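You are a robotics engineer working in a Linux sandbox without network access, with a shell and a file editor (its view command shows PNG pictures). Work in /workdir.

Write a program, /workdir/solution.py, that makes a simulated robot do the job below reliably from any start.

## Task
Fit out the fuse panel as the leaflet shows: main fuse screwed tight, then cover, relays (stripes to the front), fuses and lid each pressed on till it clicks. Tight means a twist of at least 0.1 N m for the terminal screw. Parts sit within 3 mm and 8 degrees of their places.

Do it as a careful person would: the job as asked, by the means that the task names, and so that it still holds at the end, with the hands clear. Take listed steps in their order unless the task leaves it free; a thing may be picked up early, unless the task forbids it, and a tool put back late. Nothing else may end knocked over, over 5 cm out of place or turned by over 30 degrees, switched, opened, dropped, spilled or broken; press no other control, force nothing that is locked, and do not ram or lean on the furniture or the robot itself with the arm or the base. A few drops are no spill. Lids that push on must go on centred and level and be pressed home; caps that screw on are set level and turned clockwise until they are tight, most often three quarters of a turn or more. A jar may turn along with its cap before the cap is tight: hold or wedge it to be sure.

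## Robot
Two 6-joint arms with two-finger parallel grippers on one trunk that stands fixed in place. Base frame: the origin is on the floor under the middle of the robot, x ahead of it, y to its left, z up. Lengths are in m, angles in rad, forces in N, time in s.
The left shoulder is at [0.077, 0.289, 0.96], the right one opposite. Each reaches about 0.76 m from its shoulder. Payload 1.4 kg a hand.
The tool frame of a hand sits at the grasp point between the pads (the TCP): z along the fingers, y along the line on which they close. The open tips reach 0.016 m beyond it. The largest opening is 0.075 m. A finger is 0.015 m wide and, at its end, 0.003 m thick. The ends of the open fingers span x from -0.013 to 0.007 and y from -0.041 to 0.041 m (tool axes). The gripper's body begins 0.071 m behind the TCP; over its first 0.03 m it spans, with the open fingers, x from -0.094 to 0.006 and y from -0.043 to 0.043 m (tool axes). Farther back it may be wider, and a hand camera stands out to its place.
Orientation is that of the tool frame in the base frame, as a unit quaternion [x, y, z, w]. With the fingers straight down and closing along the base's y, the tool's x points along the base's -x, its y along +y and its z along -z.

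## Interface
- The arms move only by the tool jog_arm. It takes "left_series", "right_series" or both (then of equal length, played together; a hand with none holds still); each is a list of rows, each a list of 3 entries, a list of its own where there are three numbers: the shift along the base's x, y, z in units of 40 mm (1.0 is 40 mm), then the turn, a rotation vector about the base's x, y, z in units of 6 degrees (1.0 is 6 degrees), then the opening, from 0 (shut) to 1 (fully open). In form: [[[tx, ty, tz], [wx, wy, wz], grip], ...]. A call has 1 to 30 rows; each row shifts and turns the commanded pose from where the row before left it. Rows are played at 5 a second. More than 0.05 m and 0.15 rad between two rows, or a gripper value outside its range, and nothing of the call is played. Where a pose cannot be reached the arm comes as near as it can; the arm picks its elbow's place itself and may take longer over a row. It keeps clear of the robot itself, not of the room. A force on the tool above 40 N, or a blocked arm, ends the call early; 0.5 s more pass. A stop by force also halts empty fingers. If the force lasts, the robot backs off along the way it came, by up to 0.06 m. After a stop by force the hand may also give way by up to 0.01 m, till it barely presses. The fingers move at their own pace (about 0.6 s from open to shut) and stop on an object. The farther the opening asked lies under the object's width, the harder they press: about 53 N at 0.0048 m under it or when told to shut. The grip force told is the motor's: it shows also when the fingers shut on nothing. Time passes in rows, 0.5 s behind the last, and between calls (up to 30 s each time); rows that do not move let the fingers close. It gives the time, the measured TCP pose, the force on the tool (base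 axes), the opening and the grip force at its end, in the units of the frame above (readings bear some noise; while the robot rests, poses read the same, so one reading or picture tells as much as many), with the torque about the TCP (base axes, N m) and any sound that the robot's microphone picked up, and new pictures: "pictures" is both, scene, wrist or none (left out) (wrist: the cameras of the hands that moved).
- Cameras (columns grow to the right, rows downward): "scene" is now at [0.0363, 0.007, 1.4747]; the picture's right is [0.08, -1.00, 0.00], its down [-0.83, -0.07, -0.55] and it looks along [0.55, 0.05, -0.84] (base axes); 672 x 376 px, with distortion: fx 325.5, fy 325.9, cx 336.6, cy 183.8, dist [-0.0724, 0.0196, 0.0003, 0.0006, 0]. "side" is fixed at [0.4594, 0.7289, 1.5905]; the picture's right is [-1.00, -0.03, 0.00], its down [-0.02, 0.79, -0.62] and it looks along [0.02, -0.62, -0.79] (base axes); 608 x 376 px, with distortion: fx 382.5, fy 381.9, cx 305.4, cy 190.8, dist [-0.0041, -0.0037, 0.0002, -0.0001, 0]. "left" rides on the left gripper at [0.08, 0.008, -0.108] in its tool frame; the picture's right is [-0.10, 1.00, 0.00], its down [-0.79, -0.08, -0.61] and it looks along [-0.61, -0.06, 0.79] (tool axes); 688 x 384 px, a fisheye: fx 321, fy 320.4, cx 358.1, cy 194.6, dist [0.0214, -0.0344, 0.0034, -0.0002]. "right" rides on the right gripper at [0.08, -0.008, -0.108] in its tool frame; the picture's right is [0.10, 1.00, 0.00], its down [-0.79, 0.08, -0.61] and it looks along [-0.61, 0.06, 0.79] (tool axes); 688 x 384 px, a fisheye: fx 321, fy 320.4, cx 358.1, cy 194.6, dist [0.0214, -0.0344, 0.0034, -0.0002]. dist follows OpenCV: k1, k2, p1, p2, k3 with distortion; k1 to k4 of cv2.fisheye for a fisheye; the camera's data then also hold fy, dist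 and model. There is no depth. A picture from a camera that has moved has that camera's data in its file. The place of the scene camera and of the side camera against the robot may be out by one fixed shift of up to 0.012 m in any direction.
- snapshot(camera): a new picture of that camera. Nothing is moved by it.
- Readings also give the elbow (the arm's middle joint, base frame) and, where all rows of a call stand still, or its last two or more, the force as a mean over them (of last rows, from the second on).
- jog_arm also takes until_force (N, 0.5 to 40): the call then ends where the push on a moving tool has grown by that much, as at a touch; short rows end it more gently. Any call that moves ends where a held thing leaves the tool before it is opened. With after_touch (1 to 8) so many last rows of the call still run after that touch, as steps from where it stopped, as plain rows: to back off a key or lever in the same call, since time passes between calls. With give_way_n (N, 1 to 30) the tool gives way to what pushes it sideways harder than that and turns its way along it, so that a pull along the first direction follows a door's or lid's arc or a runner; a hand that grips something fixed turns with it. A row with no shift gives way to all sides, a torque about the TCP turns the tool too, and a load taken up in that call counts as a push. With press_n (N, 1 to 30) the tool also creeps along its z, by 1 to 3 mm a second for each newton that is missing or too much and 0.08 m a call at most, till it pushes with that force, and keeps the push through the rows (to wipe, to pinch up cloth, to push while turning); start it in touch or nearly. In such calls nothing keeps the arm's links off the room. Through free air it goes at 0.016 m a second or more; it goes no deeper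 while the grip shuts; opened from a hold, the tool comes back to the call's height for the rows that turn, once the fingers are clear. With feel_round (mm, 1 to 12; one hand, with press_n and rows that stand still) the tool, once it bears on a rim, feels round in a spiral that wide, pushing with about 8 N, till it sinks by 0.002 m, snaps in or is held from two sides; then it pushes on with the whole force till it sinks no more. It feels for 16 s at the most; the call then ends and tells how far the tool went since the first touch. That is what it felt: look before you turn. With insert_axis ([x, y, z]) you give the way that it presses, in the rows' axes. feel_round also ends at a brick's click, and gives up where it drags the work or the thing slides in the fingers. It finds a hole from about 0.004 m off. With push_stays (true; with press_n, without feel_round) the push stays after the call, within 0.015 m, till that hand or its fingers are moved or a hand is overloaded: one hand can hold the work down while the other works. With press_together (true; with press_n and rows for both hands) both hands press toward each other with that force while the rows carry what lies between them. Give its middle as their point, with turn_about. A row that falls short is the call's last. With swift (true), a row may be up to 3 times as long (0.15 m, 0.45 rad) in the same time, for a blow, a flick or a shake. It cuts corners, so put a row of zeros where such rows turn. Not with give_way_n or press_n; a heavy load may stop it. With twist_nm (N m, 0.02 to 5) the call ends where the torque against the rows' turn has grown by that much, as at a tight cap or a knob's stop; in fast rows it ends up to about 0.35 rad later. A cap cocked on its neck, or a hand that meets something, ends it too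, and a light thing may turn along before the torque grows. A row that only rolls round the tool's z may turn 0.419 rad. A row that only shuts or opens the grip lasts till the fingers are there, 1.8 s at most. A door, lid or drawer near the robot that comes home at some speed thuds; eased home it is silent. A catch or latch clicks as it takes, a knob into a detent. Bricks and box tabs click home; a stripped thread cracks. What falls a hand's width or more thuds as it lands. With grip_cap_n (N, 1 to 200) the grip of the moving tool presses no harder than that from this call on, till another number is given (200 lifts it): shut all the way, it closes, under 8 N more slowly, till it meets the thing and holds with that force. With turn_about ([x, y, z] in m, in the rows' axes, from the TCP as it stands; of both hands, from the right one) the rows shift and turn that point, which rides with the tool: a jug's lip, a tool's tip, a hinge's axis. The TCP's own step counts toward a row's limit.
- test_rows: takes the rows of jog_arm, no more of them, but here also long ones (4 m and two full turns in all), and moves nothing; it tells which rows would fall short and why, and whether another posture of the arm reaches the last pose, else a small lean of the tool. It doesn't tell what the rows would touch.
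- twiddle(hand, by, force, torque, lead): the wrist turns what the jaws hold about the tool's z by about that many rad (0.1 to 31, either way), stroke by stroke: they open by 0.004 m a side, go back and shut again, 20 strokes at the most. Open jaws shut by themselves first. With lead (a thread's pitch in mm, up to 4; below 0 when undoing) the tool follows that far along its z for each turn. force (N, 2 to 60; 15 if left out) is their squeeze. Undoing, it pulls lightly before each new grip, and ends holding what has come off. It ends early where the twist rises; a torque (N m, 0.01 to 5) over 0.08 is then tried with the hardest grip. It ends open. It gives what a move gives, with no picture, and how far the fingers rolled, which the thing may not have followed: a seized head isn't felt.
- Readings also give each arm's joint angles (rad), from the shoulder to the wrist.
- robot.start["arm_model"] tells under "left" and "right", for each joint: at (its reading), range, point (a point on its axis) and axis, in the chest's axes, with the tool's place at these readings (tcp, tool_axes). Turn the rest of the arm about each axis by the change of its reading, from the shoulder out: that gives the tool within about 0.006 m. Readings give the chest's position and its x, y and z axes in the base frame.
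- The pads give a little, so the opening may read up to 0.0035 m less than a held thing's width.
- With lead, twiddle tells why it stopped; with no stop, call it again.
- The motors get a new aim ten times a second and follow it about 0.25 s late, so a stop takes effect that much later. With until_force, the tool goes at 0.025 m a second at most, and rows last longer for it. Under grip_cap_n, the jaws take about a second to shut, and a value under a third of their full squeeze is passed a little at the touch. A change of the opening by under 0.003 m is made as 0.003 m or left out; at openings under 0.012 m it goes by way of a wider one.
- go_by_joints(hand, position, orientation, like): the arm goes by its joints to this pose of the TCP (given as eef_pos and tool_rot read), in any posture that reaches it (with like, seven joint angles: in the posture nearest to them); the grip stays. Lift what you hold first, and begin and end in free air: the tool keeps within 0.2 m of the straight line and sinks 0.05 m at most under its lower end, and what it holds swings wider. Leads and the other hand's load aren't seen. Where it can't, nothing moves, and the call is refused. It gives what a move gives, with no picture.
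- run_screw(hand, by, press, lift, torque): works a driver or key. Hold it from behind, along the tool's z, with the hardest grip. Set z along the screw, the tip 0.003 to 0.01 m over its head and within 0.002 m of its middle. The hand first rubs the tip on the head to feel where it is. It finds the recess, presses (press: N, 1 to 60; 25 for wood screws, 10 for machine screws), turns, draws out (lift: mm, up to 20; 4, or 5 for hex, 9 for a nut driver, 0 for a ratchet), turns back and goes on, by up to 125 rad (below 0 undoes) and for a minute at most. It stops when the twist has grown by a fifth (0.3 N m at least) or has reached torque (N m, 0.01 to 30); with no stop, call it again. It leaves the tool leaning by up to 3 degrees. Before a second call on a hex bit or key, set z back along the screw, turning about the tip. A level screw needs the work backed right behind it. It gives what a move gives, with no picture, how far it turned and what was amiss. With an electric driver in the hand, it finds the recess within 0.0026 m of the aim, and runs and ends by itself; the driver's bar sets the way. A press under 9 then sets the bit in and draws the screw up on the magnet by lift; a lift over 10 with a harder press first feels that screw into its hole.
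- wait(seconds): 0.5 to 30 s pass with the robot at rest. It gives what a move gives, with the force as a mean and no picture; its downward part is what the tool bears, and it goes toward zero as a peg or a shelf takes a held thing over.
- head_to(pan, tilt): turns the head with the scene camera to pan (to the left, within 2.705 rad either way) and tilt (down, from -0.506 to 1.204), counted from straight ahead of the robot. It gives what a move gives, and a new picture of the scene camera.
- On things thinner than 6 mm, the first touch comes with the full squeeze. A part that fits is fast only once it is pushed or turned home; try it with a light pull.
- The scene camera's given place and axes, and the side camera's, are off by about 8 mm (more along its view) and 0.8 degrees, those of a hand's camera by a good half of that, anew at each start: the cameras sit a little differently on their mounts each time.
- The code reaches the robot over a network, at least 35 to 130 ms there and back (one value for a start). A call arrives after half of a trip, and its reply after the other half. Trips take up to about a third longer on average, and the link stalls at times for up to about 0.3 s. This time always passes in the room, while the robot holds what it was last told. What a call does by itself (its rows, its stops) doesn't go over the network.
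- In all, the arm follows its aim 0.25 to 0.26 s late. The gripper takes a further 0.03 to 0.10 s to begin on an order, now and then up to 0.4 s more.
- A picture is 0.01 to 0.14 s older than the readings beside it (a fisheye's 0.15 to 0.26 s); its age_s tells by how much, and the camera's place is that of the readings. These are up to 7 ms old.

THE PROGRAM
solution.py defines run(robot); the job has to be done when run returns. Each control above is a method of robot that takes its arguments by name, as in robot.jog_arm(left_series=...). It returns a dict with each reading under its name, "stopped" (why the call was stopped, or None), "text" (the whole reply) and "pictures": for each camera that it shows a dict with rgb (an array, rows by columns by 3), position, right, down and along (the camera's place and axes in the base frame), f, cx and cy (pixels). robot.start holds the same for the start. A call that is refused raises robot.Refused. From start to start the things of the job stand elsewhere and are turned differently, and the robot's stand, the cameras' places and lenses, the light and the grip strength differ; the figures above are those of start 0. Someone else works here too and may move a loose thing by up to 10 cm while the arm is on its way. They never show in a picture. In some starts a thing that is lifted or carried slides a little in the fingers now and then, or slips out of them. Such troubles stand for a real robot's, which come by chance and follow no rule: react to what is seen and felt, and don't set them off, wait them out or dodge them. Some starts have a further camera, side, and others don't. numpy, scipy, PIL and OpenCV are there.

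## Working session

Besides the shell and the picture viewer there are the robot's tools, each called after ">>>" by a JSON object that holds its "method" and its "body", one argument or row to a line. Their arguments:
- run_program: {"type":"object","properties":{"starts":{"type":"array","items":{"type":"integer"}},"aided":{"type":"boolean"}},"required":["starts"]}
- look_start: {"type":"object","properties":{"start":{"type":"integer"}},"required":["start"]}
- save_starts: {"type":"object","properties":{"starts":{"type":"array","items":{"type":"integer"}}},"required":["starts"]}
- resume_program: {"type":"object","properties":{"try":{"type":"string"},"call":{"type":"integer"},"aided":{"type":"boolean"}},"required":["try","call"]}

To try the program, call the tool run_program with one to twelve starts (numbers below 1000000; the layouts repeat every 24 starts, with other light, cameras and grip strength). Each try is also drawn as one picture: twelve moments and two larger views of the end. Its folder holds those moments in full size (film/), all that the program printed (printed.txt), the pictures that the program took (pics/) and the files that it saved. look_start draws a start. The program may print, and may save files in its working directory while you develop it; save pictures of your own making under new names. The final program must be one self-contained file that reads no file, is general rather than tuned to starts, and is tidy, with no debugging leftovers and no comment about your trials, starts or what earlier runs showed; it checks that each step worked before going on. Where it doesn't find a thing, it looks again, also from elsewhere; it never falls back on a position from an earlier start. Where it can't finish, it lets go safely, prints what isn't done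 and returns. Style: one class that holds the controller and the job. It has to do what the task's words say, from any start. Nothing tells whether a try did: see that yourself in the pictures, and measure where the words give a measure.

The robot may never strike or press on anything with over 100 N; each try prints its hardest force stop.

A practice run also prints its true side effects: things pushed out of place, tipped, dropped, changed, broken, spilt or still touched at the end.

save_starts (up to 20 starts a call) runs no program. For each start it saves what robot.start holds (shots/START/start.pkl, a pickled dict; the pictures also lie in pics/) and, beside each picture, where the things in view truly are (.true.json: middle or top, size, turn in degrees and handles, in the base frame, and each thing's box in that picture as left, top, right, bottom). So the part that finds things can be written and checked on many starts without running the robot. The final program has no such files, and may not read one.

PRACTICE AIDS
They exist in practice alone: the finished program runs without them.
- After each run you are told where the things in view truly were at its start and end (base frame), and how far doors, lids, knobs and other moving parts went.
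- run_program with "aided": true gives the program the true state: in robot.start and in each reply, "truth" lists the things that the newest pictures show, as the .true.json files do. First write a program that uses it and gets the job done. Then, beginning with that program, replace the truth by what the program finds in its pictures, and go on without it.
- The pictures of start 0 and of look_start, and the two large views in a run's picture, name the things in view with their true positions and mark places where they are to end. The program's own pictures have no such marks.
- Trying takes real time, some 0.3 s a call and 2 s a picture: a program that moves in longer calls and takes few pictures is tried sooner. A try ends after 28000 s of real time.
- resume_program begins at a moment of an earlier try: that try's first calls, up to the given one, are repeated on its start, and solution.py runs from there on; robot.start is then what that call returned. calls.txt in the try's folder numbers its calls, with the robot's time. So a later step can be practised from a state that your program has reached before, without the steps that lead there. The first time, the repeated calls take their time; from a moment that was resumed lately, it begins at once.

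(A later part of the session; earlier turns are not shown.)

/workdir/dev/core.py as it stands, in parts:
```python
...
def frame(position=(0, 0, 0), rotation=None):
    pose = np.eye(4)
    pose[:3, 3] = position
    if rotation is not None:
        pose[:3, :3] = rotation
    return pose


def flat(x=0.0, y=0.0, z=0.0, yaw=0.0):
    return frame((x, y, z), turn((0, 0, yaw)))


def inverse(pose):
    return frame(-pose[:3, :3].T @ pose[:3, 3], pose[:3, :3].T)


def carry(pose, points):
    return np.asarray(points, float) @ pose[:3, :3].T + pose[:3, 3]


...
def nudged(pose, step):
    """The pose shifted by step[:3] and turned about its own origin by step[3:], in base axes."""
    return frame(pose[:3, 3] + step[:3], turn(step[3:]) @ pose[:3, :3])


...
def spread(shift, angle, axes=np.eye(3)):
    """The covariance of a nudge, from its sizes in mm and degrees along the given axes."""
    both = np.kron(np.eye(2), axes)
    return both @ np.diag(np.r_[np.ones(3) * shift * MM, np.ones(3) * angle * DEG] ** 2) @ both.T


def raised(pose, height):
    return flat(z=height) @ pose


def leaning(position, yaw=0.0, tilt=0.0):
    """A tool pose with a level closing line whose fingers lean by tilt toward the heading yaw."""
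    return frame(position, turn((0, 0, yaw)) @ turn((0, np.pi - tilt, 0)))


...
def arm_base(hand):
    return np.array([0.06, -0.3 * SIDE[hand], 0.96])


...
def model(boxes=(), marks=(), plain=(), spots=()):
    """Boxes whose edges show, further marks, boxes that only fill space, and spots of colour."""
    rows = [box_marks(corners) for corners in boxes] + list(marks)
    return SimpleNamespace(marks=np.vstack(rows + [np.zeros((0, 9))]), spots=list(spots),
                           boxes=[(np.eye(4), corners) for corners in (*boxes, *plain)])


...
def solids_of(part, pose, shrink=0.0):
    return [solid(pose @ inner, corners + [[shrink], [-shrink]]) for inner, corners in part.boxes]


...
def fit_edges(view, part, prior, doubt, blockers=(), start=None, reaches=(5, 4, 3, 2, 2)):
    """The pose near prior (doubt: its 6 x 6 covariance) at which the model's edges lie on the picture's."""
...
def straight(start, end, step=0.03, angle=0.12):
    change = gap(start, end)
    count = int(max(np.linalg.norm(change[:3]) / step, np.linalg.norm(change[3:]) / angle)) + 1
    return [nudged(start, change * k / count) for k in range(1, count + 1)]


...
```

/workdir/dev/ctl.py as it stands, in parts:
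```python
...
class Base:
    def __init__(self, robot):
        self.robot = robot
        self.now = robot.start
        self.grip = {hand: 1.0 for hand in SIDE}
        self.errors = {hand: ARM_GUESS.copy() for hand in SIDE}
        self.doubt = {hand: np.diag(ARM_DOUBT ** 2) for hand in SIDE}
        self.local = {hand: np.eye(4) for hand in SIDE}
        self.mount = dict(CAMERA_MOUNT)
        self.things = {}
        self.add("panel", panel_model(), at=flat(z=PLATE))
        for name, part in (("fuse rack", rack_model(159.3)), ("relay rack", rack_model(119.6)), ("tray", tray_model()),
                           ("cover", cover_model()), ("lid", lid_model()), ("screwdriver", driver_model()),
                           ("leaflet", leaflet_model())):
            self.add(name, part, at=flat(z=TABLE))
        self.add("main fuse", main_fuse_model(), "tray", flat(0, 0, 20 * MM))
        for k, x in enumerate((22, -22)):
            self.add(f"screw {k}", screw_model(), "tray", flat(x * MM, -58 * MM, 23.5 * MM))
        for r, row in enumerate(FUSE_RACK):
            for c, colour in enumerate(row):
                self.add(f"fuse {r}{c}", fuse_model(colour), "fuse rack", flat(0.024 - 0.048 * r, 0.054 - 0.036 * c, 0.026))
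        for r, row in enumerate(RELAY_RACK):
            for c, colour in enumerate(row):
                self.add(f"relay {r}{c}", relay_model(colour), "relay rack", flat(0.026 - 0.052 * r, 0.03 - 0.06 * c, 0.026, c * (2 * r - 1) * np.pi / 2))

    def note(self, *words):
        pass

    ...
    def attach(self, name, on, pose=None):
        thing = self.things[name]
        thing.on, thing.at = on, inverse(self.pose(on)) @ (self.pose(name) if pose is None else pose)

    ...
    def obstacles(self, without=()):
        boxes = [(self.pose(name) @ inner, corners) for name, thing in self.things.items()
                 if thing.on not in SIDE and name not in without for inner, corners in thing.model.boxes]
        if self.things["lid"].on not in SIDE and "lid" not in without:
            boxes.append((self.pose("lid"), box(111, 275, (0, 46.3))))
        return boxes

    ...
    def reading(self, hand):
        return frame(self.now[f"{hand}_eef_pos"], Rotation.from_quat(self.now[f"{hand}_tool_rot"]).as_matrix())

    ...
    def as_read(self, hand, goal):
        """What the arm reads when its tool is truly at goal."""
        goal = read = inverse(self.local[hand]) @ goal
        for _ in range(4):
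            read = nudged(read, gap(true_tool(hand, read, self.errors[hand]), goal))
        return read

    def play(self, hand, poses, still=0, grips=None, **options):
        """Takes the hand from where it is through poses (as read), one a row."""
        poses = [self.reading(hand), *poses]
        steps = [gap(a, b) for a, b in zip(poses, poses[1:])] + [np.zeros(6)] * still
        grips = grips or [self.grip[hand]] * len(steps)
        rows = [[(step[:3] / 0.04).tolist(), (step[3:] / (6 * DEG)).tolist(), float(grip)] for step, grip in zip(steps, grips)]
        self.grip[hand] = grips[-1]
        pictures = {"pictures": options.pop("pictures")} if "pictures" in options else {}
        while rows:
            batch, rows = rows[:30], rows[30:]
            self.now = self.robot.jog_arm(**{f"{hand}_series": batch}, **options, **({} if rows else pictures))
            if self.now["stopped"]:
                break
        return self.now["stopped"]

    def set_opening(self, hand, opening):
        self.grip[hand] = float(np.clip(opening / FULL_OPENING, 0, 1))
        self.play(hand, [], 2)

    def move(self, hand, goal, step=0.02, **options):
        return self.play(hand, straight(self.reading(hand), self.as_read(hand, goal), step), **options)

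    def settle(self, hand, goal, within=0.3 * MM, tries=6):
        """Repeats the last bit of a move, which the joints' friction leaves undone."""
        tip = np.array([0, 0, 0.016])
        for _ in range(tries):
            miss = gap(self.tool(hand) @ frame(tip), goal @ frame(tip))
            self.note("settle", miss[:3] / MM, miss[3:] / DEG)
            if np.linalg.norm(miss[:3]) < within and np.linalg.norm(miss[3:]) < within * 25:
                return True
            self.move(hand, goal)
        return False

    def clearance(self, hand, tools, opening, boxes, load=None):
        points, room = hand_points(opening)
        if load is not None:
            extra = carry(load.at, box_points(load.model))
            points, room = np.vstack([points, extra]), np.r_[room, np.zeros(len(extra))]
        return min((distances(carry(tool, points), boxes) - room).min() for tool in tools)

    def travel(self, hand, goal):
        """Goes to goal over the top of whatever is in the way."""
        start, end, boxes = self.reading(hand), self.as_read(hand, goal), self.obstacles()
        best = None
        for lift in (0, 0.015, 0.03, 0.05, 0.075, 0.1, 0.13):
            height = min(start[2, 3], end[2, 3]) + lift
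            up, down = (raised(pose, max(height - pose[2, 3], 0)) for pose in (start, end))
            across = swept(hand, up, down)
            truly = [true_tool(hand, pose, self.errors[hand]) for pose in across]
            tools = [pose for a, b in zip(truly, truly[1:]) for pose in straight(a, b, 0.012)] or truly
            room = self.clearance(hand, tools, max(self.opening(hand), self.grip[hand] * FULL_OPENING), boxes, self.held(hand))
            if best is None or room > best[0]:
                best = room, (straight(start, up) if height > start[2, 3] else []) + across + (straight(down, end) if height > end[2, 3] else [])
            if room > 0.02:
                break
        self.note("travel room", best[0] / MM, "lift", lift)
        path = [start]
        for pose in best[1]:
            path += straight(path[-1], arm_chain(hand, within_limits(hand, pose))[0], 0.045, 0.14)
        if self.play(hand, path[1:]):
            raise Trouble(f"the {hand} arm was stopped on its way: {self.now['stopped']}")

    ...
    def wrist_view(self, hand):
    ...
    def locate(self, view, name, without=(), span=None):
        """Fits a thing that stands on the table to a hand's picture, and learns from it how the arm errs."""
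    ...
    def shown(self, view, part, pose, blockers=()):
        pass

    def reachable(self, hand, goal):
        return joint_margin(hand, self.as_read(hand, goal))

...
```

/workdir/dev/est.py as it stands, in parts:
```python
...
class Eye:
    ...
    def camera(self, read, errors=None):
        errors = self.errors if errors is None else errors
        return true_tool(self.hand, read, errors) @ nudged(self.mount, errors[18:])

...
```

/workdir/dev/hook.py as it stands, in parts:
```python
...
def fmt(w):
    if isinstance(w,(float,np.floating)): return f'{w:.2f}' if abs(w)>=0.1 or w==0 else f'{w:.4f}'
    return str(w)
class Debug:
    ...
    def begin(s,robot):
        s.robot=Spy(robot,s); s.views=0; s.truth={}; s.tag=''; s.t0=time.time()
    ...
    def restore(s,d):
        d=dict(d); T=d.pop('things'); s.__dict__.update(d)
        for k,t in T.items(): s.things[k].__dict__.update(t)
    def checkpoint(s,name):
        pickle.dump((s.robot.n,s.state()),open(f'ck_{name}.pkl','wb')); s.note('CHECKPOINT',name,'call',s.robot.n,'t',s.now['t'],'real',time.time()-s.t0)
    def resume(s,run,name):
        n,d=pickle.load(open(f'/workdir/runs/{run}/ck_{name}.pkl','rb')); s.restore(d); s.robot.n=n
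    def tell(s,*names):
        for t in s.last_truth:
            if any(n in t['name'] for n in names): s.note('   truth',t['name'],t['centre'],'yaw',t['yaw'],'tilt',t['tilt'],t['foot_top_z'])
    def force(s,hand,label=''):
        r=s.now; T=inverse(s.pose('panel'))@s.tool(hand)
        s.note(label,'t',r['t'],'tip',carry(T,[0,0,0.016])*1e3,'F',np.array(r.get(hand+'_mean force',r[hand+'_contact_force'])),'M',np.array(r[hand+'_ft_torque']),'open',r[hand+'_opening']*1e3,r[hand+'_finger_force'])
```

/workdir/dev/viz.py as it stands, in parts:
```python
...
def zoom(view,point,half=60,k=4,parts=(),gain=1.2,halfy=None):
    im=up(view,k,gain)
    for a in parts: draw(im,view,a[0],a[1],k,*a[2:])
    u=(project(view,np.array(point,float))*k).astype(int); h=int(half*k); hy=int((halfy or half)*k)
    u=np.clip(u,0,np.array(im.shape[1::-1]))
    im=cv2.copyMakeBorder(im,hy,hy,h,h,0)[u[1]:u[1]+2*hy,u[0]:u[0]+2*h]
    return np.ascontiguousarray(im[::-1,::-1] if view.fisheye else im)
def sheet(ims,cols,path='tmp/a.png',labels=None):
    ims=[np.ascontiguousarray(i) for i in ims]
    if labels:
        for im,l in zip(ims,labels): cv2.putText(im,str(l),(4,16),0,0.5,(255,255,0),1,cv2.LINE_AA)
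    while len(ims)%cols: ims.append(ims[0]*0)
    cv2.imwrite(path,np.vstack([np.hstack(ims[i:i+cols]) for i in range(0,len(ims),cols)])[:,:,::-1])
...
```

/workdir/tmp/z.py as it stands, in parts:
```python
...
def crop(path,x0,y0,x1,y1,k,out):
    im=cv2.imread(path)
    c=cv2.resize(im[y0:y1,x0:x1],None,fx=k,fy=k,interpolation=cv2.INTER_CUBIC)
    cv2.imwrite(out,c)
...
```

```bash
cd /workdir; python - <<'E'
s=open('dev/ctl.py').read()
a=s.index('    def play('); b=s.index('    def clearance(')
s=s[:a]+'''    def play(self, hand, poses, still=0, grips=None, **options):
        """Takes the hand's aim through poses (as read), one a row."""
        poses = [self.aim[hand], *poses]
        steps = [gap(a, b) for a, b in zip(poses, poses[1:])] + [np.zeros(6)] * still
        grips = grips or [self.grip[hand]] * len(steps)
        rows = [[(step[:3] / 0.04).tolist(), (step[3:] / (6 * DEG)).tolist(), float(grip)] for step, grip in zip(steps, grips)]
        self.grip[hand], self.aim[hand] = grips[-1], poses[-1]
        pictures = {"pictures": options.pop("pictures")} if "pictures" in options else {}
        while rows:
            batch, rows = rows[:30], rows[30:]
            self.now = self.robot.jog_arm(**{f"{hand}_series": batch}, **options, **({} if rows else pictures))
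            if self.now["stopped"]:
                self.trim(hand, 1)
                break
        return self.now["stopped"]

    def trim(self, hand, share):
        """Takes up a share of the gap that sag and friction leave between the aim and the arm."""
        self.aim[hand] = nudged(self.aim[hand], share * gap(self.aim[hand], self.reading(hand)))

    def set_opening(self, hand, opening):
        self.grip[hand] = float(np.clip(opening / FULL_OPENING, 0, 1))
        self.play(hand, [], 2)

    def move(self, hand, goal, step=0.02, trim=0.6, **options):
        self.trim(hand, trim)
        return self.play(hand, straight(self.aim[hand], self.as_read(hand, goal), step), **options)

    def miss(self, hand, goal, point=(0, 0, 0.016)):
        return gap(self.tool(hand) @ frame(point), goal @ frame(point))

'''+s[b:]
s=s.replace('''        self.grip = {hand: 1.0 for hand in SIDE}
''','''        self.grip = {hand: 1.0 for hand in SIDE}
        self.aim = {hand: self.reading(hand) for hand in SIDE}
''')
s=s.replace('''        start, end, boxes = self.reading(hand), self.as_read(hand, goal), self.obstacles()
''','''        self.trim(hand, 0.7)
        start, end, boxes = self.aim[hand], self.as_read(hand, goal), self.obstacles()
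''')
open('dev/ctl.py','w').write(s)
s=open('dev/hook.py').read()
s=s.replace("s.restore(d); s.robot.n=n","s.restore(d); s.robot.n=n; s.replayed=run")
open('dev/hook.py','w').write(s)
E
cat > dev/job.py <<'E'
from ctl import *

# For each kind of part: its top, how deep the fingers take it, and (heading of the hand, width) of its grasps.
KINDS = {
    "main": (10.0, 9.0, ((0, 18.6), (180, 18.6))),
    "screw": (4.5, 5.0, tuple((yaw, 11.0) for yaw in range(0, 360, 15))),
    "cover": (29.3, 15.0, ((0, 28.8), (180, 28.8))),
    "relay": (26.0, 14.0, tuple((yaw, 27.5) for yaw in (0, 90, 180, 270))),
    "fuse": (21.8, 13.0, ((0, 8.7), (180, 8.7))),
    "lid": (63.9, 13.0, ((0, 69.4), (180, 69.4))),
}


def kind(name):
    return name.split()[0]


def pinch(floor, ahead, heading, tilt):
    """The tool pose at which the fingers' lowest corner is at the height floor and so far ahead of the z axis."""
    tool = leaning((0, 0, 0), 0, tilt)
    corner = carry(tool, (6 * MM, 0, 16 * MM))
    return flat(yaw=heading) @ frame(np.array([ahead, 0, floor]) - corner) @ tool


def grasp_of(name, heading, tilt):
    top, depth, _ = KINDS[kind(name)]
    ahead = -2.0 if kind(name) == "screw" else (depth / 2 * np.tan(tilt) - 6 / np.cos(tilt))
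    return pinch((top - depth) * MM, ahead * MM, heading, tilt)


class Job(Base):
    def fit_part(self, view, name, doubt, reaches=(5, 4, 3, 2, 2)):
        prior = self.pose(name)
        blockers = [planes for other, thing in self.things.items() if other not in (name, "leaflet")
                    for planes in solids_of(thing.model, self.pose(other), 0.3 * MM)]
        fit = fit_edges(view, self.things[name].model, prior, doubt, blockers, reaches=reaches)
        change = gap(np.eye(4), inverse(prior) @ fit.pose)
        self.note("fit", name, fit.match, fit.count, change[:3] / MM, change[3:] / DEG)
        self.shown(view, self.things[name].model, fit.pose, blockers)
        return fit

    def plan(self, name, seats, hands=tuple(SIDE)):
        pose, boxes, options = self.pose(name), self.obstacles([name]), []
        for hand in hands:
            for heading, width in KINDS[kind(name)][2]:
                for tilt in np.arange(0, 51, 5) * DEG:
                    grasp = grasp_of(name, heading * DEG, tilt)
                    first = min(self.reachable(hand, raised(pose @ grasp, lift)) for lift in (0, 0.04))
                    for seat in seats if first > 0.05 else ():
                        margin = min(first, *[self.reachable(hand, raised(seat @ grasp, lift)) for lift in (0, 0.04)])
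                        if margin > 0.05:
                            cost = 4 * max(0.45 - margin, 0) + abs(tilt - 15 * DEG)
                            options.append(SimpleNamespace(hand=hand, grasp=grasp, seat=seat, width=width * MM, cost=cost, tilt=tilt, margin=margin, heading=heading))
        for option in sorted(options, key=lambda option: option.cost):
            option.opening = min(option.width + 10 * MM, FULL_OPENING)
            room = self.clearance(option.hand, [pose @ option.grasp, option.seat @ option.grasp], option.opening, boxes)
            if room > 0.5 * MM:
                self.note("plan", name, option.hand, "heading", option.heading, "tilt", option.tilt / DEG, "margin", option.margin, "room", room / MM)
                return option

    def overlook(self, hand, name):
        """Finds a thing that stands on the table with the hand's camera."""
        place = self.pose(name)[:3, 3] + (0, 0, 0.1)
        away = place - arm_base(hand)
        heading = np.arctan2(away[1], away[0])
        goal = next(pose for pose in (leaning(place - back * away, heading, tilt * DEG) for back in (0.05, 0.1, 0.15, 0.2, 0.25) for tilt in (5, 10, 15, 20, 25, 30))
                    if self.reachable(hand, pose) > 0.15)
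        self.travel(hand, goal)
        return self.locate(self.wrist_view(hand), name, span=0.05)

    def look(self, hand, name, **options):
        view = self.wrist_view(hand)
        self.locate(view, name, **options)
        return view

    def pick(self, name, plan):
        hand, root = plan.hand, self.root(name)
        self.set_opening(hand, plan.opening)
        self.travel(hand, raised(self.pose(name) @ plan.grasp, 0.035))
        view = self.look(hand, root)
        if len(self.things[name].model.marks) and name != root:
            fit = self.fit_part(view, name, spread(np.array([1.5, 1, 0.2]), np.array([0.3, 0.3, 2]), self.pose(name)[:3, :3]))
            self.attach(name, root, fit.pose)
        depth = KINDS[kind(name)][1] * MM
        self.move(hand, raised(self.pose(name) @ plan.grasp, depth + 3 * MM))
        self.look(hand, root)
        self.move(hand, raised(self.pose(name) @ plan.grasp, 2.5 * MM), 5 * MM)
        self.move(hand, self.pose(name) @ plan.grasp, 5 * MM)
        self.note("miss", self.miss(hand, self.pose(name) @ plan.grasp)[:3] / MM)
        self.set_opening(hand, 0)
        self.force(hand, "shut")
        view = self.look(hand, root, without=[name] if name != root else [])
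        self.note("miss", self.miss(hand, self.pose(name) @ plan.grasp)[:3] / MM)
        self.attach(name, hand)
        self.in_hand(view, name)
        self.move(hand, raised(self.tool(hand), 0.035), 8 * MM)
        self.force(hand, "lifted")
        self.in_hand(self.look(hand, root) if name != root else self.wrist_view(hand), name)

    def in_hand(self, view, name):
        if len(self.things[name].model.marks):
            fit = self.fit_part(view, name, spread(np.array([1.0, 1.0, 1.0]), np.array([1, 2, 1]), self.tool(view.hand)[:3, :3]))
            self.attach(name, view.hand, fit.pose)

    def off_seat(self, name, seat, label=""):
        off = gap(np.eye(4), inverse(seat) @ self.pose(name))
        self.note(label, "off seat", off[:3] / MM, off[3:] / DEG)
        return off
E
cat > solution.py <<'E'
import sys; sys.path.insert(0,'/workdir/dev')
from job import *
from hook import *
class X(Debug,Job): pass
def run(robot):
    s=X(robot); s.begin(robot); s.resume('010_start16','learnt')
    try:
        h='right'; P=s.pose('panel'); name='main fuse'
        s.overlook(h,'tray')
        seat=P@flat(0,-0.113,0.0143)
        p=s.plan(name,[seat,seat@flat(yaw=np.pi)],[h])
        s.pick(name,p); s.tell('main')
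        s.checkpoint('main_held')
        goal=lambda z: raised(p.seat,z)@inverse(s.things[name].at)
        s.travel(h,goal(0.03))
        for z in (0.008,0.004,0.001,-0.001,-0.003):
            s.in_hand(s.look(h,'panel'),name); s.off_seat(name,p.seat); s.tell('main')
            s.move(h,goal(z),0.005); s.force(h)
        s.in_hand(s.look(h,'panel'),name); s.off_seat(name,p.seat); s.tell('main')
        s.attach(name,'panel'); s.set_opening(h,p.opening)
        s.move(h,raised(s.tool(h),0.03))
        v=s.look(h,'panel',without=[name]); s.attach(name,'panel',s.fit_part(v,name,spread(2,3)).pose); s.off_seat(name,p.seat); s.tell('main')
        s.checkpoint('main_placed')
    except Exception: s.note(traceback.format_exc()); raise
E
cat > last.sh <<'E'
#!/bin/bash
d=$(ls -d /workdir/runs/* | tail -1); echo $d; cat $d/dbg.txt
E
chmod +x last.sh
```

```text
(no output)
```

>>> {"method": "resume_program", "body": {
  "try": "010_start16",
  "call": 30,
  "aided": true
}}

```text
start 16: the program ran to its end; ended at 88 s after 28 calls; force stops 0; side effects: none; picture: runs/012_start16/film.png
truly, at the start (base frame, m): main fuse middle [0.581, -0.187, 0.763], turned -81.0 degrees; green fuse middle [0.44, 0.332, 0.771], turned -91.0 degrees; yellow fuse middle [0.393, 0.369, 0.771], turned -91.0 degrees; red fuse middle [0.391, 0.261, 0.771], turned -91.0 degrees; orange fuse middle [0.439, 0.296, 0.771], turned -91.0 degrees; blue fuse middle [0.392, 0.333, 0.771], turned -91.0 degrees; orange fuse middle [0.441, 0.368, 0.771], turned -91.0 degrees; yellow fuse middle [0.439, 0.26, 0.771], turned -91.0 degrees; green fuse middle [0.391, 0.297, 0.771], turned -91.0 degrees; blue relay middle [0.372, -0.259, 0.773], turned -172.0 degrees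; white relay middle [0.312, -0.206, 0.773], turned -82.0 degrees; white relay middle [0.363, -0.199, 0.773], turned -82.0 degrees; brown relay middle [0.32, -0.266, 0.773], turned 8.0 degrees; terminal screw middle [0.611, -0.241, 0.76], turned -81.0 degrees; terminal cover middle [0.571, -0.374, 0.755], turned 52.0 degrees; fuse panel lid middle [0.555, 0.327, 0.772], turned -95.0 degrees
truly, at the end (base frame, m): main fuse middle [0.465, -0.103, 0.787], turned -90.0 degrees; green fuse middle [0.44, 0.332, 0.771], turned -91.0 degrees; yellow fuse middle [0.393, 0.369, 0.771], turned -91.0 degrees; red fuse middle [0.391, 0.261, 0.771], turned -91.0 degrees; orange fuse middle [0.439, 0.296, 0.771], turned -91.0 degrees; blue fuse middle [0.392, 0.333, 0.771], turned -91.0 degrees; orange fuse middle [0.441, 0.368, 0.771], turned -91.0 degrees; yellow fuse middle [0.439, 0.26, 0.771], turned -91.0 degrees; green fuse middle [0.391, 0.297, 0.771], turned -91.0 degrees; blue relay middle [0.372, -0.259, 0.773], turned -172.0 degrees; white relay middle [0.312, -0.206, 0.773], turned -82.0 degrees; white relay middle [0.363, -0.199, 0.773], turned -82.0 degrees; brown relay middle [0.32, -0.266, 0.773], turned 8.0 degrees; terminal screw middle [0.568, -0.248, 0.76], turned -81.0 degrees; terminal screw middle [0.611, -0.241, 0.76], turned -81.0 degrees; terminal cover middle [0.571, -0.374, 0.755], turned 52.0 degrees
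```

```bash
cd /workdir; ./last.sh
```

```text
/workdir/runs/012_start16
[30] travel room 40.44 lift 0
[32] locate tray 0.65 304 [ 1.22  1.13 -0.57] [-0.04 -0.00 -3.14]
[32] plan main fuse right heading 0 tilt 25.00 margin 0.63 room 9.00
[33] travel room 26.48 lift 0
[35] locate tray 0.69 297 [-1.56 -0.34 -0.32] [-0.13 -0.01  0.10]
[35] fit main fuse 0.80 132 [ 0.19 -0.07 -0.02] [-0.01  0.07 -0.31]
[37] locate tray 0.68 276 [-0.07  0.47 -1.12] [-0.22 -0.12  0.25]
[39] miss [ 0.29 -0.69  0.50]
[40] shut t 69.00 tip [ 117.62 -195.94   -4.89] F [0.48 0.31 1.32] M [-0.02  0.03  0.02] open 18.20 53.20
[41] locate tray 0.70 167 [ 0.55 -0.92 -0.73] [-0.10 -0.10  0.07]
[41] miss [ 0.93 -0.80  0.44]
[41] fit main fuse 0.71 77 [0.21 0.91 0.10] [-0.12  0.52 -0.77]
[42] lifted t 71.50 tip [ 116.42 -195.72   28.38] F [ 0.40  1.40 -1.90] M [-0.02  0.01  0.04] open 17.90 52.60
[43] locate tray 0.67 191 [ 0.01 -0.03 -0.82] [-0.18  0.03 -0.14]
[43] fit main fuse 0.60 65 [ 0.50  0.01 -0.10] [0.21 0.41 0.46]
[43]    truth main fuse [0.58, -0.187, 0.796] yaw -82.00 tilt 0 [0.788, 0.804]
[43] CHECKPOINT main_held call 43 t 72.30 real 30.74
[43] travel room 22.96 lift 0.0150
[45] locate panel 0.89 375 [-0.18 -1.01 -0.26] [ 0.04  0.09 -0.02]
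[45] fit main fuse 0.67 71 [-0.04 -0.19 -0.12] [ 0.16 -0.32 -0.05]
[45]  off seat [-0.08  0.70 27.81] [ 0.01 -0.43  0.33]
[45]    truth main fuse [0.464, -0.102, 0.816] yaw -90.00 tilt 1 [0.808, 0.824]
[46]  t 77.00 tip [  -0.20 -111.97   27.91] F [ 0.60 -0.10  0.50] M [ 0.01  0.03 -0.02] open 17.90 53.10
[47] locate panel 0.84 331 [ 0.33 -0.77 -0.53] [-0.03  0.11 -0.06]
[47] fit main fuse 0.66 71 [-0.16  0.01 -0.14] [ 0.08 -0.55 -0.24]
[47]  off seat [-0.14  0.78 10.45] [ 0.14 -0.82 -0.22]
[47]    truth main fuse [0.464, -0.102, 0.799] yaw -90.00 tilt 1 [0.791, 0.807]
[48]  t 79.00 tip [  -0.02 -112.93   22.31] F [-0.70 -0.50  0.00] M [0.01 0.00 0.01] open 17.90 53.50
[49] locate panel 0.87 338 [ 0.42 -0.81 -0.40] [-0.02  0.06 -0.02]
[49] fit main fuse 0.72 76 [-0.17  0.09  0.36] [0.27 0.40 0.11]
[49]  off seat [0.02 0.15 4.91] [ 0.29  0.06 -0.17]
[49]    truth main fuse [0.464, -0.103, 0.793] yaw -90.00 tilt 0 [0.785, 0.8]
[50]  t 80.80 tip [   0.34 -112.13   18.79] F [1.00 0.30 0.10] M [0.01 0.03 0.03] open 17.90 53.30
[51] locate panel 0.86 332 [-0.23  0.49  0.07] [0.08 0.04 0.12]
[51] fit main fuse 0.65 68 [ 0.26  0.36 -0.15] [ 0.04 -0.41  0.28]
[51]  off seat [ 1.04 -0.13  0.92] [ 0.00 -0.24  0.03]
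[51]    truth main fuse [0.465, -0.103, 0.789] yaw -90.00 tilt 1 [0.781, 0.797]
[52]  t 82.60 tip [   0.24 -113.43   17.04] F [-0.60  0.40  0.20] M [-0.04  0.00  0.01] open 17.90 52.80
[53] locate panel 0.83 322 [-0.55  0.32 -0.08] [0.03 0.05 0.19]
[53] fit main fuse 0.73 64 [ 0.31  0.15 -0.00] [ 0.03 -0.02 -0.24]
[53]  off seat [ 1.20  0.00 -0.32] [ 0.03 -0.18 -0.18]
[53]    truth main fuse [0.465, -0.103, 0.788] yaw -90.00 tilt 1 [0.78, 0.795]
[54]  t 84.30 tip [   0.38 -113.69   16.66] F [-1.90 -0.10  3.60] M [0.01 0.10 0.02] open 17.90 52.30
[55] locate panel 0.80 307 [-0.24 -0.08 -0.53] [0.02 0.10 0.03]
[55] fit main fuse 0.75 65 [0.37 0.03 0.88] [ 0.11 -2.76  0.26]
[55]  off seat [1.54 0.05 0.53] [ 0.06 -2.78  0.07]
[55]    truth main fuse [0.465, -0.103, 0.788] yaw -90.00 tilt 1 [0.78, 0.795]
[58] locate panel 0.89 365 [-0.58 -0.16  0.30] [0.02 0.11 0.09]
[58] fit main fuse 0.71 87 [-0.00 -0.19 -0.66] [-0.03 -1.11 -0.43]
[58]  off seat [ 1.57 -0.14 -0.13] [ 0.04 -3.88 -0.36]
[58]    truth main fuse [0.465, -0.103, 0.787] yaw -90.00 tilt 0 [0.78, 0.795]
[58] CHECKPOINT main_placed call 58 t 88.20 real 69.16
```

```bash
cd /workdir; cat > tmp/crop.py <<'E'
import sys,cv2,numpy as np,glob
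# usage: crop.py run n1 n2 ... [--box x0,y0,x1,y1] [--cols k] [--k zoom]
a=sys.argv[1:]; opt={'--box':'400,130,960,560','--cols':'2','--k':'1'}
for k in list(opt):
    if k in a: i=a.index(k); opt[k]=a[i+1]; del a[i:i+2]
run=glob.glob(f'/workdir/runs/{a[0]}*')[0]; x0,y0,x1,y1=map(int,opt['--box'].split(',')); c=int(opt['--cols']); k=float(opt['--k'])
ims=[]
for n in a[1:]:
    im=cv2.imread(f'{run}/v/{int(n):04d}.jpg')[y0:y1,x0:x1].copy(); im=cv2.resize(im,None,fx=k,fy=k,interpolation=cv2.INTER_AREA if k<1 else cv2.INTER_CUBIC); cv2.putText(im,n,(4,16),0,0.5,(0,255,255),1,cv2.LINE_AA); ims.append(im)
while len(ims)%c: ims.append(ims[0]*0)
cv2.imwrite('/workdir/tmp/a.png',np.vstack([np.hstack(ims[i:i+c]) for i in range(0,len(ims),c)]))
E
python tmp/crop.py 012 41 47 53 58
```

```text
(no output)
```

View /workdir/tmp/a.png

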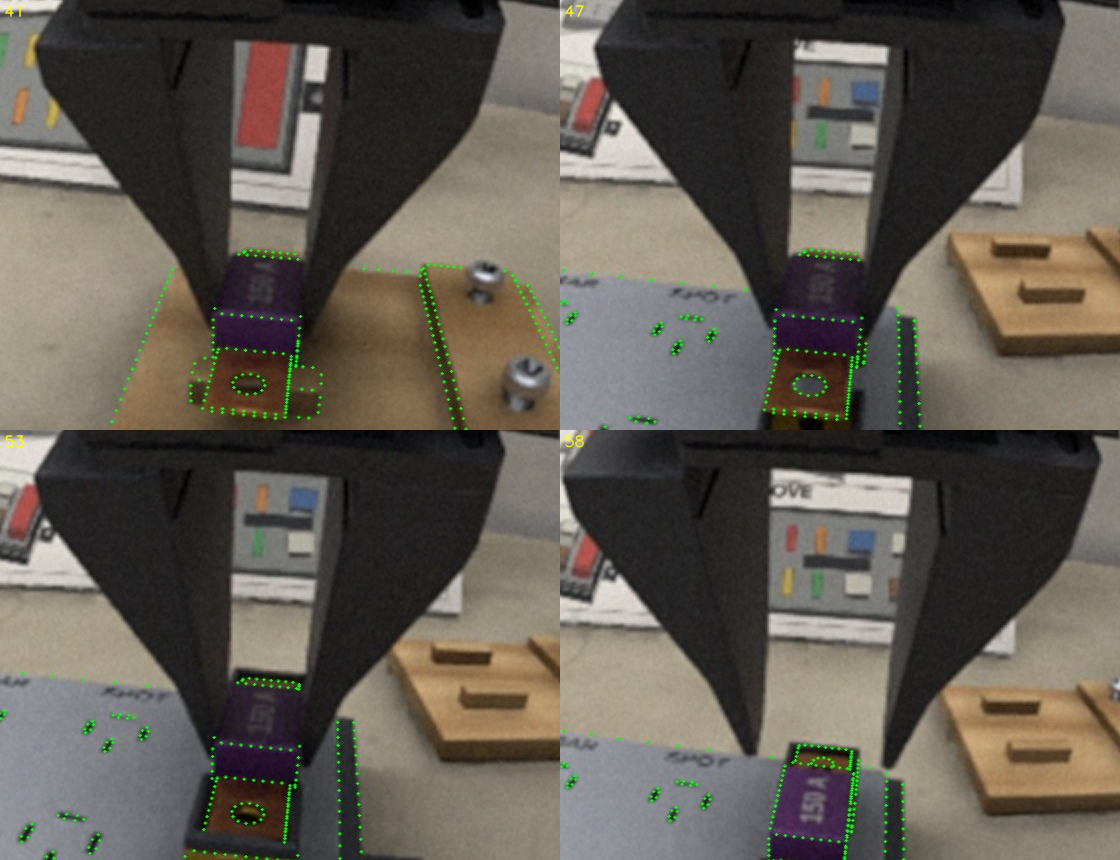

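```bash
cd /workdir; cat > tmp/off.py <<'E'
import sys,glob; sys.path.insert(0,'/workdir/dev')
from job import *
from hook import *
import types
class X(Debug,Job):
    def note(s,*w):
        if s.verbose: print(*[fmt(x) for x in w])
    def shown(s,*a,**k): pass
def load(run,n,cls=X):
    d=glob.glob(f'/workdir/runs/{run}*')[0]
    hand,now,state=pickle.load(open(f'{d}/v/{n:04d}.pkl','rb'))
    s=cls(types.SimpleNamespace(start=now)); s.restore(state); s.now=now
    s.play=lambda *a,**k: None
    v=super(Debug,s).wrist_view(hand)
    return s,v
E
cat > tmp/t22.py <<'E'
from off import *
ims=[]
for n in (47,55,58):
    s,v=load('012',n); s.locate(v,'panel'); P=s.pose('panel')
    seat=P@flat(0,-.113,.0143)
    ims.append(zoom(v,carry(seat,(-0.01,0,0.004 if n>50 else 0.008)),36,6,halfy=62,gain=1.7))
    ims.append(zoom(v,carry(seat,(-0.01,0,0.004 if n>50 else 0.008)),36,6,[(s.things['panel'].model,P)]+[(s.things['main fuse'].model,seat,(255,0,0))]*(n>50),halfy=62,gain=1.7))
sheet([ims[k] for k in (0,2,3,4,5)],5,'a.png')
im=cv2.imread('a.png'); cv2.imwrite('a.png',cv2.resize(im,None,fx=.75,fy=.75,interpolation=cv2.INTER_AREA))
E
cd tmp; python t22.py
```

```text
locate panel 0.84 331 [ 0.33 -0.77 -0.53] [-0.03  0.11 -0.06]
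locate panel 0.80 307 [-0.24 -0.08 -0.53] [0.02 0.10 0.03]
locate panel 0.83 445 [-0.56 -0.17  0.28] [0.04 0.09 0.05]
```

View /workdir/tmp/a.png

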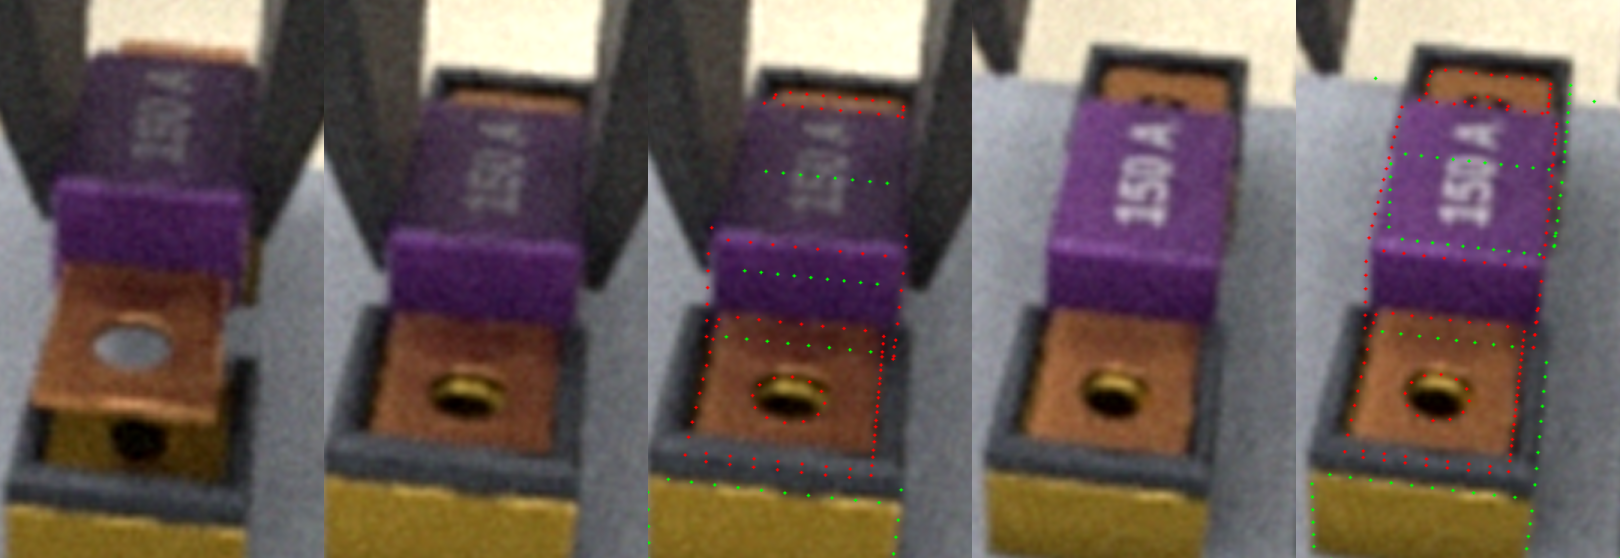

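```bash
cd /workdir; cat > solution.py <<'E'
import sys; sys.path.insert(0,'/workdir/dev')
from job import *
from hook import *
class X(Debug,Job): pass
def run(robot):
    s=X(robot); s.begin(robot); s.resume('012_start16','main_placed')
    try:
        h='right'; P=s.pose('panel'); name='screw 0'
        s.attach('main fuse','panel',P@flat(0,-0.113,0.0143))
        seat=P@flat(0.0254,-0.113,0.0153)
        p=s.plan(name,[seat@flat(yaw=a*DEG) for a in range(0,360,15)],[h])
        s.pick(name,p); s.tell('screw')
        goal=lambda z: raised(p.seat,z)@inverse(s.things[name].at)
        s.travel(h,goal(0.035))
        s.look(h,'panel'); s.move(h,goal(0.017),0.005); s.look(h,'panel'); s.off_seat(name,p.seat); s.tell('screw')
        s.plan_=p
        s.checkpoint('screw_over')
        for z in (14,12,10,8,6,4,2):
            s.move(h,goal(z*MM),0.005,trim=0.5 if z>11 else 0); s.force(h); s.look(h,'panel');s.off_seat(name,p.seat); s.tell('screw')
            if s.now[h+'_contact_force'][2]>7: break
        s.checkpoint('screw_down')
    except Exception: s.note(traceback.format_exc()); raise
E
```

```text
(no output)
```

>>> {"method": "resume_program", "body": {
  "try": "012_start16",
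  "call": 58,
  "aided": true
}}

```text
start 16: the program crashed; ended at 88 s after 0 calls; force stops 0; side effects: none; picture: runs/013_start16/film.png
truly, at the start (base frame, m): main fuse middle [0.581, -0.187, 0.763], turned -81.0 degrees; green fuse middle [0.44, 0.332, 0.771], turned -91.0 degrees; yellow fuse middle [0.393, 0.369, 0.771], turned -91.0 degrees; red fuse middle [0.391, 0.261, 0.771], turned -91.0 degrees; orange fuse middle [0.439, 0.296, 0.771], turned -91.0 degrees; blue fuse middle [0.392, 0.333, 0.771], turned -91.0 degrees; orange fuse middle [0.441, 0.368, 0.771], turned -91.0 degrees; yellow fuse middle [0.439, 0.26, 0.771], turned -91.0 degrees; green fuse middle [0.391, 0.297, 0.771], turned -91.0 degrees; blue relay middle [0.372, -0.259, 0.773], turned -172.0 degrees; white relay middle [0.312, -0.206, 0.773], turned -82.0 degrees; white relay middle [0.363, -0.199, 0.773], turned -82.0 degrees; brown relay middle [0.32, -0.266, 0.773], turned 8.0 degrees; terminal screw middle [0.611, -0.241, 0.76], turned -81.0 degrees; terminal cover middle [0.571, -0.374, 0.755], turned 52.0 degrees; fuse panel lid middle [0.555, 0.327, 0.772], turned -95.0 degrees
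truly, at the end (base frame, m): main fuse middle [0.465, -0.103, 0.787], turned -90.0 degrees; green fuse middle [0.44, 0.332, 0.771], turned -91.0 degrees; yellow fuse middle [0.393, 0.369, 0.771], turned -91.0 degrees; red fuse middle [0.391, 0.261, 0.771], turned -91.0 degrees; orange fuse middle [0.439, 0.296, 0.771], turned -91.0 degrees; blue fuse middle [0.392, 0.333, 0.771], turned -91.0 degrees; orange fuse middle [0.441, 0.368, 0.771], turned -91.0 degrees; yellow fuse middle [0.439, 0.26, 0.771], turned -91.0 degrees; green fuse middle [0.391, 0.297, 0.771], turned -91.0 degrees; blue relay middle [0.372, -0.259, 0.773], turned -172.0 degrees; white relay middle [0.312, -0.206, 0.773], turned -82.0 degrees; white relay middle [0.363, -0.199, 0.773], turned -82.0 degrees; brown relay middle [0.32, -0.266, 0.773], turned 8.0 degrees; terminal screw middle [0.568, -0.248, 0.76], turned -81.0 degrees; terminal screw middle [0.611, -0.241, 0.76], turned -81.0 degrees; terminal cover middle [0.571, -0.374, 0.755], turned 52.0 degrees
Traceback (most recent call last):
  File "solution.py", line 12, in run
    s.pick(name,p); s.tell('screw')
    ~~~~~~^^^^^^^^
  File "/workdir/dev/job.py", line 77, in pick
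    hand, root = plan.hand, self.root(name)
                 ^^^^^^^^^
AttributeError: 'NoneType' object has no attribute 'hand'
```

```bash
cd /workdir; ./last.sh
```

```text
/workdir/runs/013_start16
[58] Traceback (most recent call last):
  File "solution.py", line 12, in run
    s.pick(name,p); s.tell('screw')
    ~~~~~~^^^^^^^^
  File "/workdir/dev/job.py", line 77, in pick
    hand, root = plan.hand, self.root(name)
                 ^^^^^^^^^
AttributeError: 'NoneType' object has no attribute 'hand'
```

```bash
cd /workdir; sed -i 's|p=s.plan(name,\[seat@flat(yaw=a\*DEG) for a in range(0,360,15)\],\[h\])|p=s.plan(name,[seat@flat(z=0.008,yaw=a*DEG) for a in range(0,360,15)],[h]); p.seat=raised(p.seat,-0.008)|' solution.py; grep -n "s.plan(" solution.py
```

```text
11:        p=s.plan(name,[seat@flat(z=0.008,yaw=a*DEG) for a in range(0,360,15)],[h]); p.seat=raised(p.seat,-0.008)
```

>>> {"method": "resume_program", "body": {
  "try": "012_start16",
  "call": 58,
  "aided": true
}}

```text
start 16: the program ran to its end; ended at 125 s after 29 calls; force stops 0; side effects: main screw1 is still touched; picture: runs/014_start16/film.png
truly, at the start (base frame, m): main fuse middle [0.581, -0.187, 0.763], turned -81.0 degrees; green fuse middle [0.44, 0.332, 0.771], turned -91.0 degrees; yellow fuse middle [0.393, 0.369, 0.771], turned -91.0 degrees; red fuse middle [0.391, 0.261, 0.771], turned -91.0 degrees; orange fuse middle [0.439, 0.296, 0.771], turned -91.0 degrees; blue fuse middle [0.392, 0.333, 0.771], turned -91.0 degrees; orange fuse middle [0.441, 0.368, 0.771], turned -91.0 degrees; yellow fuse middle [0.439, 0.26, 0.771], turned -91.0 degrees; green fuse middle [0.391, 0.297, 0.771], turned -91.0 degrees; blue relay middle [0.372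, -0.259, 0.773], turned -172.0 degrees; white relay middle [0.312, -0.206, 0.773], turned -82.0 degrees; white relay middle [0.363, -0.199, 0.773], turned -82.0 degrees; brown relay middle [0.32, -0.266, 0.773], turned 8.0 degrees; terminal screw middle [0.611, -0.241, 0.76], turned -81.0 degrees; terminal cover middle [0.571, -0.374, 0.755], turned 52.0 degrees; fuse panel lid middle [0.555, 0.327, 0.772], turned -95.0 degrees
truly, at the end (base frame, m): main fuse middle [0.465, -0.103, 0.787], turned -90.0 degrees; green fuse middle [0.44, 0.332, 0.771], turned -91.0 degrees; yellow fuse middle [0.393, 0.369, 0.771], turned -91.0 degrees; red fuse middle [0.391, 0.261, 0.771], turned -91.0 degrees; orange fuse middle [0.439, 0.296, 0.771], turned -91.0 degrees; blue fuse middle [0.392, 0.333, 0.771], turned -91.0 degrees; orange fuse middle [0.441, 0.368, 0.771], turned -91.0 degrees; yellow fuse middle [0.439, 0.26, 0.771], turned -91.0 degrees; green fuse middle [0.391, 0.297, 0.771], turned -91.0 degrees; blue relay middle [0.372, -0.259, 0.773], turned -172.0 degrees; white relay middle [0.312, -0.206, 0.773], turned -82.0 degrees; white relay middle [0.363, -0.199, 0.773], turned -82.0 degrees; brown relay middle [0.32, -0.266, 0.773], turned 8.0 degrees; terminal screw middle [0.568, -0.248, 0.76], turned -81.0 degrees; terminal screw middle [0.491, -0.103, 0.788], turned -85.0 degrees; terminal cover middle [0.571, -0.374, 0.755], turned 52.0 degrees
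```

```bash
cd /workdir; ./last.sh
```

```text
/workdir/runs/014_start16
[58] plan screw 0 right heading 0 tilt 30.00 margin 0.62 room 5.20
[59] travel room 22.94 lift 0
[61] locate tray 0.61 145 [-0.01  1.63 -1.33] [-0.13 -0.01 -0.80]
[63] locate tray 0.57 171 [ 0.37  0.24 -0.97] [-0.29  0.04  0.56]
[65] miss [ 0.25 -0.98  0.62]
[66] shut t 103.70 tip [ 153.04 -246.84   -1.87] F [-2.23 -0.42  0.37] M [ 0.03 -0.02  0.03] open 9.50 52.40
[67] locate tray 0.60 178 [ 0.05 -0.69 -0.21] [-0.26  0.06  0.13]
[67] miss [-0.78 -1.36  0.44]
[68] lifted t 106.20 tip [ 153.00 -246.15   30.33] F [-0.10 -0.70 -1.50] M [ 0.01 -0.02  0.03] open 9.50 53.40
[69] locate tray 0.63 148 [ 0.15  0.19 -0.02] [-0.06 -0.11 -0.53]
[69]    truth terminal screw [0.568, -0.248, 0.76] yaw -81.00 tilt 0 [0.752, 0.768]
[69]    truth terminal screw [0.611, -0.239, 0.792] yaw -81.00 tilt 5 [0.784, 0.801]
[69] travel room 21.94 lift 0.0300
[71] locate panel 0.86 349 [ 0.42 -0.76  0.48] [ 0.03  0.03 -0.04]
[73] locate panel 0.81 338 [ 1.05 -1.02  0.29] [ 0.02  0.07 -0.13]
[73]  off seat [-0.70  0.71 18.85] [-0.27  0.09  0.09]
[73]    truth terminal screw [0.568, -0.248, 0.76] yaw -81.00 tilt 0 [0.752, 0.768]
[73]    truth terminal screw [0.489, -0.101, 0.801] yaw -90.00 tilt 5 [0.793, 0.81]
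[73] CHECKPOINT screw_over call 73 t 113.00 real 57.00
[74]  t 113.90 tip [  30.55 -112.27   31.66] F [-2.70 -0.70  0.20] M [ 0.02 -0.06  0.01] open 9.50 53.40
[75] locate panel 0.80 327 [ 0.76 -0.67  0.16] [ 0.03  0.01 -0.04]
[75]  off seat [ 0.95 -0.65 14.15] [ 0.03 -0.32 -0.26]
[75]    truth terminal screw [0.568, -0.248, 0.76] yaw -81.00 tilt 0 [0.752, 0.768]
[75]    truth terminal screw [0.491, -0.103, 0.797] yaw -90.00 tilt 5 [0.788, 0.805]
[76]  t 115.60 tip [  30.33 -112.34   30.71] F [-0.50  0.10  1.50] M [-0.03  0.01 -0.03] open 9.50 52.60
[77] locate panel 0.80 328 [ 0.60 -0.39  0.32] [ 0.06  0.08 -0.05]
[77]  off seat [ 0.84 -0.74 13.15] [-0.00 -0.28 -0.24]
[77]    truth terminal screw [0.568, -0.248, 0.76] yaw -81.00 tilt 0 [0.752, 0.768]
[77]    truth terminal screw [0.491, -0.103, 0.796] yaw -90.00 tilt 5 [0.787, 0.804]
[78]  t 117.40 tip [  30.35 -111.51   28.45] F [-0.20 -0.30 -0.10] M [0.02 0.05 0.02] open 9.50 53.20
[79] locate panel 0.82 339 [0.18 0.38 0.21] [0.07 0.04 0.07]
[79]  off seat [ 0.94 -0.60 11.17] [-0.04 -0.26 -0.25]
[79]    truth terminal screw [0.568, -0.248, 0.76] yaw -81.00 tilt 0 [0.752, 0.768]
[79]    truth terminal screw [0.491, -0.103, 0.794] yaw -90.00 tilt 5 [0.785, 0.802]
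[80]  t 119.10 tip [  30.25 -111.78   26.47] F [-0.30 -1.00  0.80] M [0.00 0.00 0.01] open 9.50 52.80
[81] locate panel 0.77 323 [-0.24  0.93  0.27] [0.03 0.05 0.06]
[81]  off seat [ 0.98 -0.57  8.97] [-0.01 -0.27 -0.24]
[81]    truth terminal screw [0.568, -0.248, 0.76] yaw -81.00 tilt 0 [0.752, 0.768]
[81]    truth terminal screw [0.491, -0.103, 0.792] yaw -90.00 tilt 5 [0.783, 0.8]
[82]  t 120.90 tip [  30.39 -112.81   24.11] F [ 3.10  0.90 -1.20] M [-0.05  0.00 -0.01] open 9.50 53.00
[83] locate panel 0.79 319 [-0.05  1.17  0.52] [0.08 0.08 0.07]
[83]  off seat [ 0.49 -1.32  6.28] [-0.27 -0.16 -0.33]
[83]    truth terminal screw [0.568, -0.248, 0.76] yaw -81.00 tilt 0 [0.752, 0.768]
[83]    truth terminal screw [0.49, -0.103, 0.789] yaw -86.00 tilt 3 [0.781, 0.797]
[84]  t 122.70 tip [  30.50 -113.63   21.94] F [-0.30 -0.40  1.60] M [ 0.04  0.01 -0.01] open 9.50 52.70
[85] locate panel 0.77 309 [0.25 0.61 0.18] [0.07 0.10 0.03]
[85]  off seat [ 0.68 -1.34  5.00] [-0.24 -0.08 -0.40]
[85]    truth terminal screw [0.568, -0.248, 0.76] yaw -81.00 tilt 0 [0.752, 0.768]
[85]    truth terminal screw [0.491, -0.103, 0.788] yaw -85.00 tilt 0 [0.78, 0.796]
[86]  t 124.40 tip [  30.28 -113.85   21.77] F [-4.00 -1.50  4.60] M [ 0.05 -0.04 -0.03] open 9.50 53.20
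[87] locate panel 0.78 311 [ 0.12  0.48 -0.14] [0.06 0.06 0.01]
[87]  off seat [ 0.64 -1.35  5.03] [-0.24 -0.16 -0.39]
[87]    truth terminal screw [0.568, -0.248, 0.76] yaw -81.00 tilt 0 [0.752, 0.768]
[87]    truth terminal screw [0.491, -0.103, 0.788] yaw -85.00 tilt 0 [0.78, 0.796]
[87] CHECKPOINT screw_down call 87 t 125.20 real 95.61
```

```bash
cd /workdir; cat > tmp/t22.py <<'E'
from off import *
ims=[]
for n in (63,67,69,73,87):
    s,v=load('014',n); s.locate(v,'panel' if n>70 else 'tray')
    ims.append(zoom(v,s.pose('screw 0')[:3,3],30,5,halfy=36,gain=1.5))
s,v=load('014',61); s.locate(v,'tray'); ims.append(zoom(v,s.pose('screw 1')[:3,3],30,5,halfy=36,gain=1.5))
sheet(ims,3,'a.png')
E
cd tmp; python t22.py
```

```text
locate tray 0.57 171 [ 0.37  0.24 -0.97] [-0.29  0.04  0.56]
locate tray 0.60 179 [ 0.06 -0.69 -0.22] [-0.26  0.06  0.13]
locate tray 0.63 148 [ 0.15  0.19 -0.02] [-0.06 -0.11 -0.53]
locate panel 0.81 338 [ 1.05 -1.02  0.29] [ 0.02  0.07 -0.13]
locate panel 0.78 311 [ 0.12  0.48 -0.14] [0.06 0.06 0.01]
locate tray 0.61 145 [-0.01  1.63 -1.33] [-0.13 -0.01 -0.80]
```

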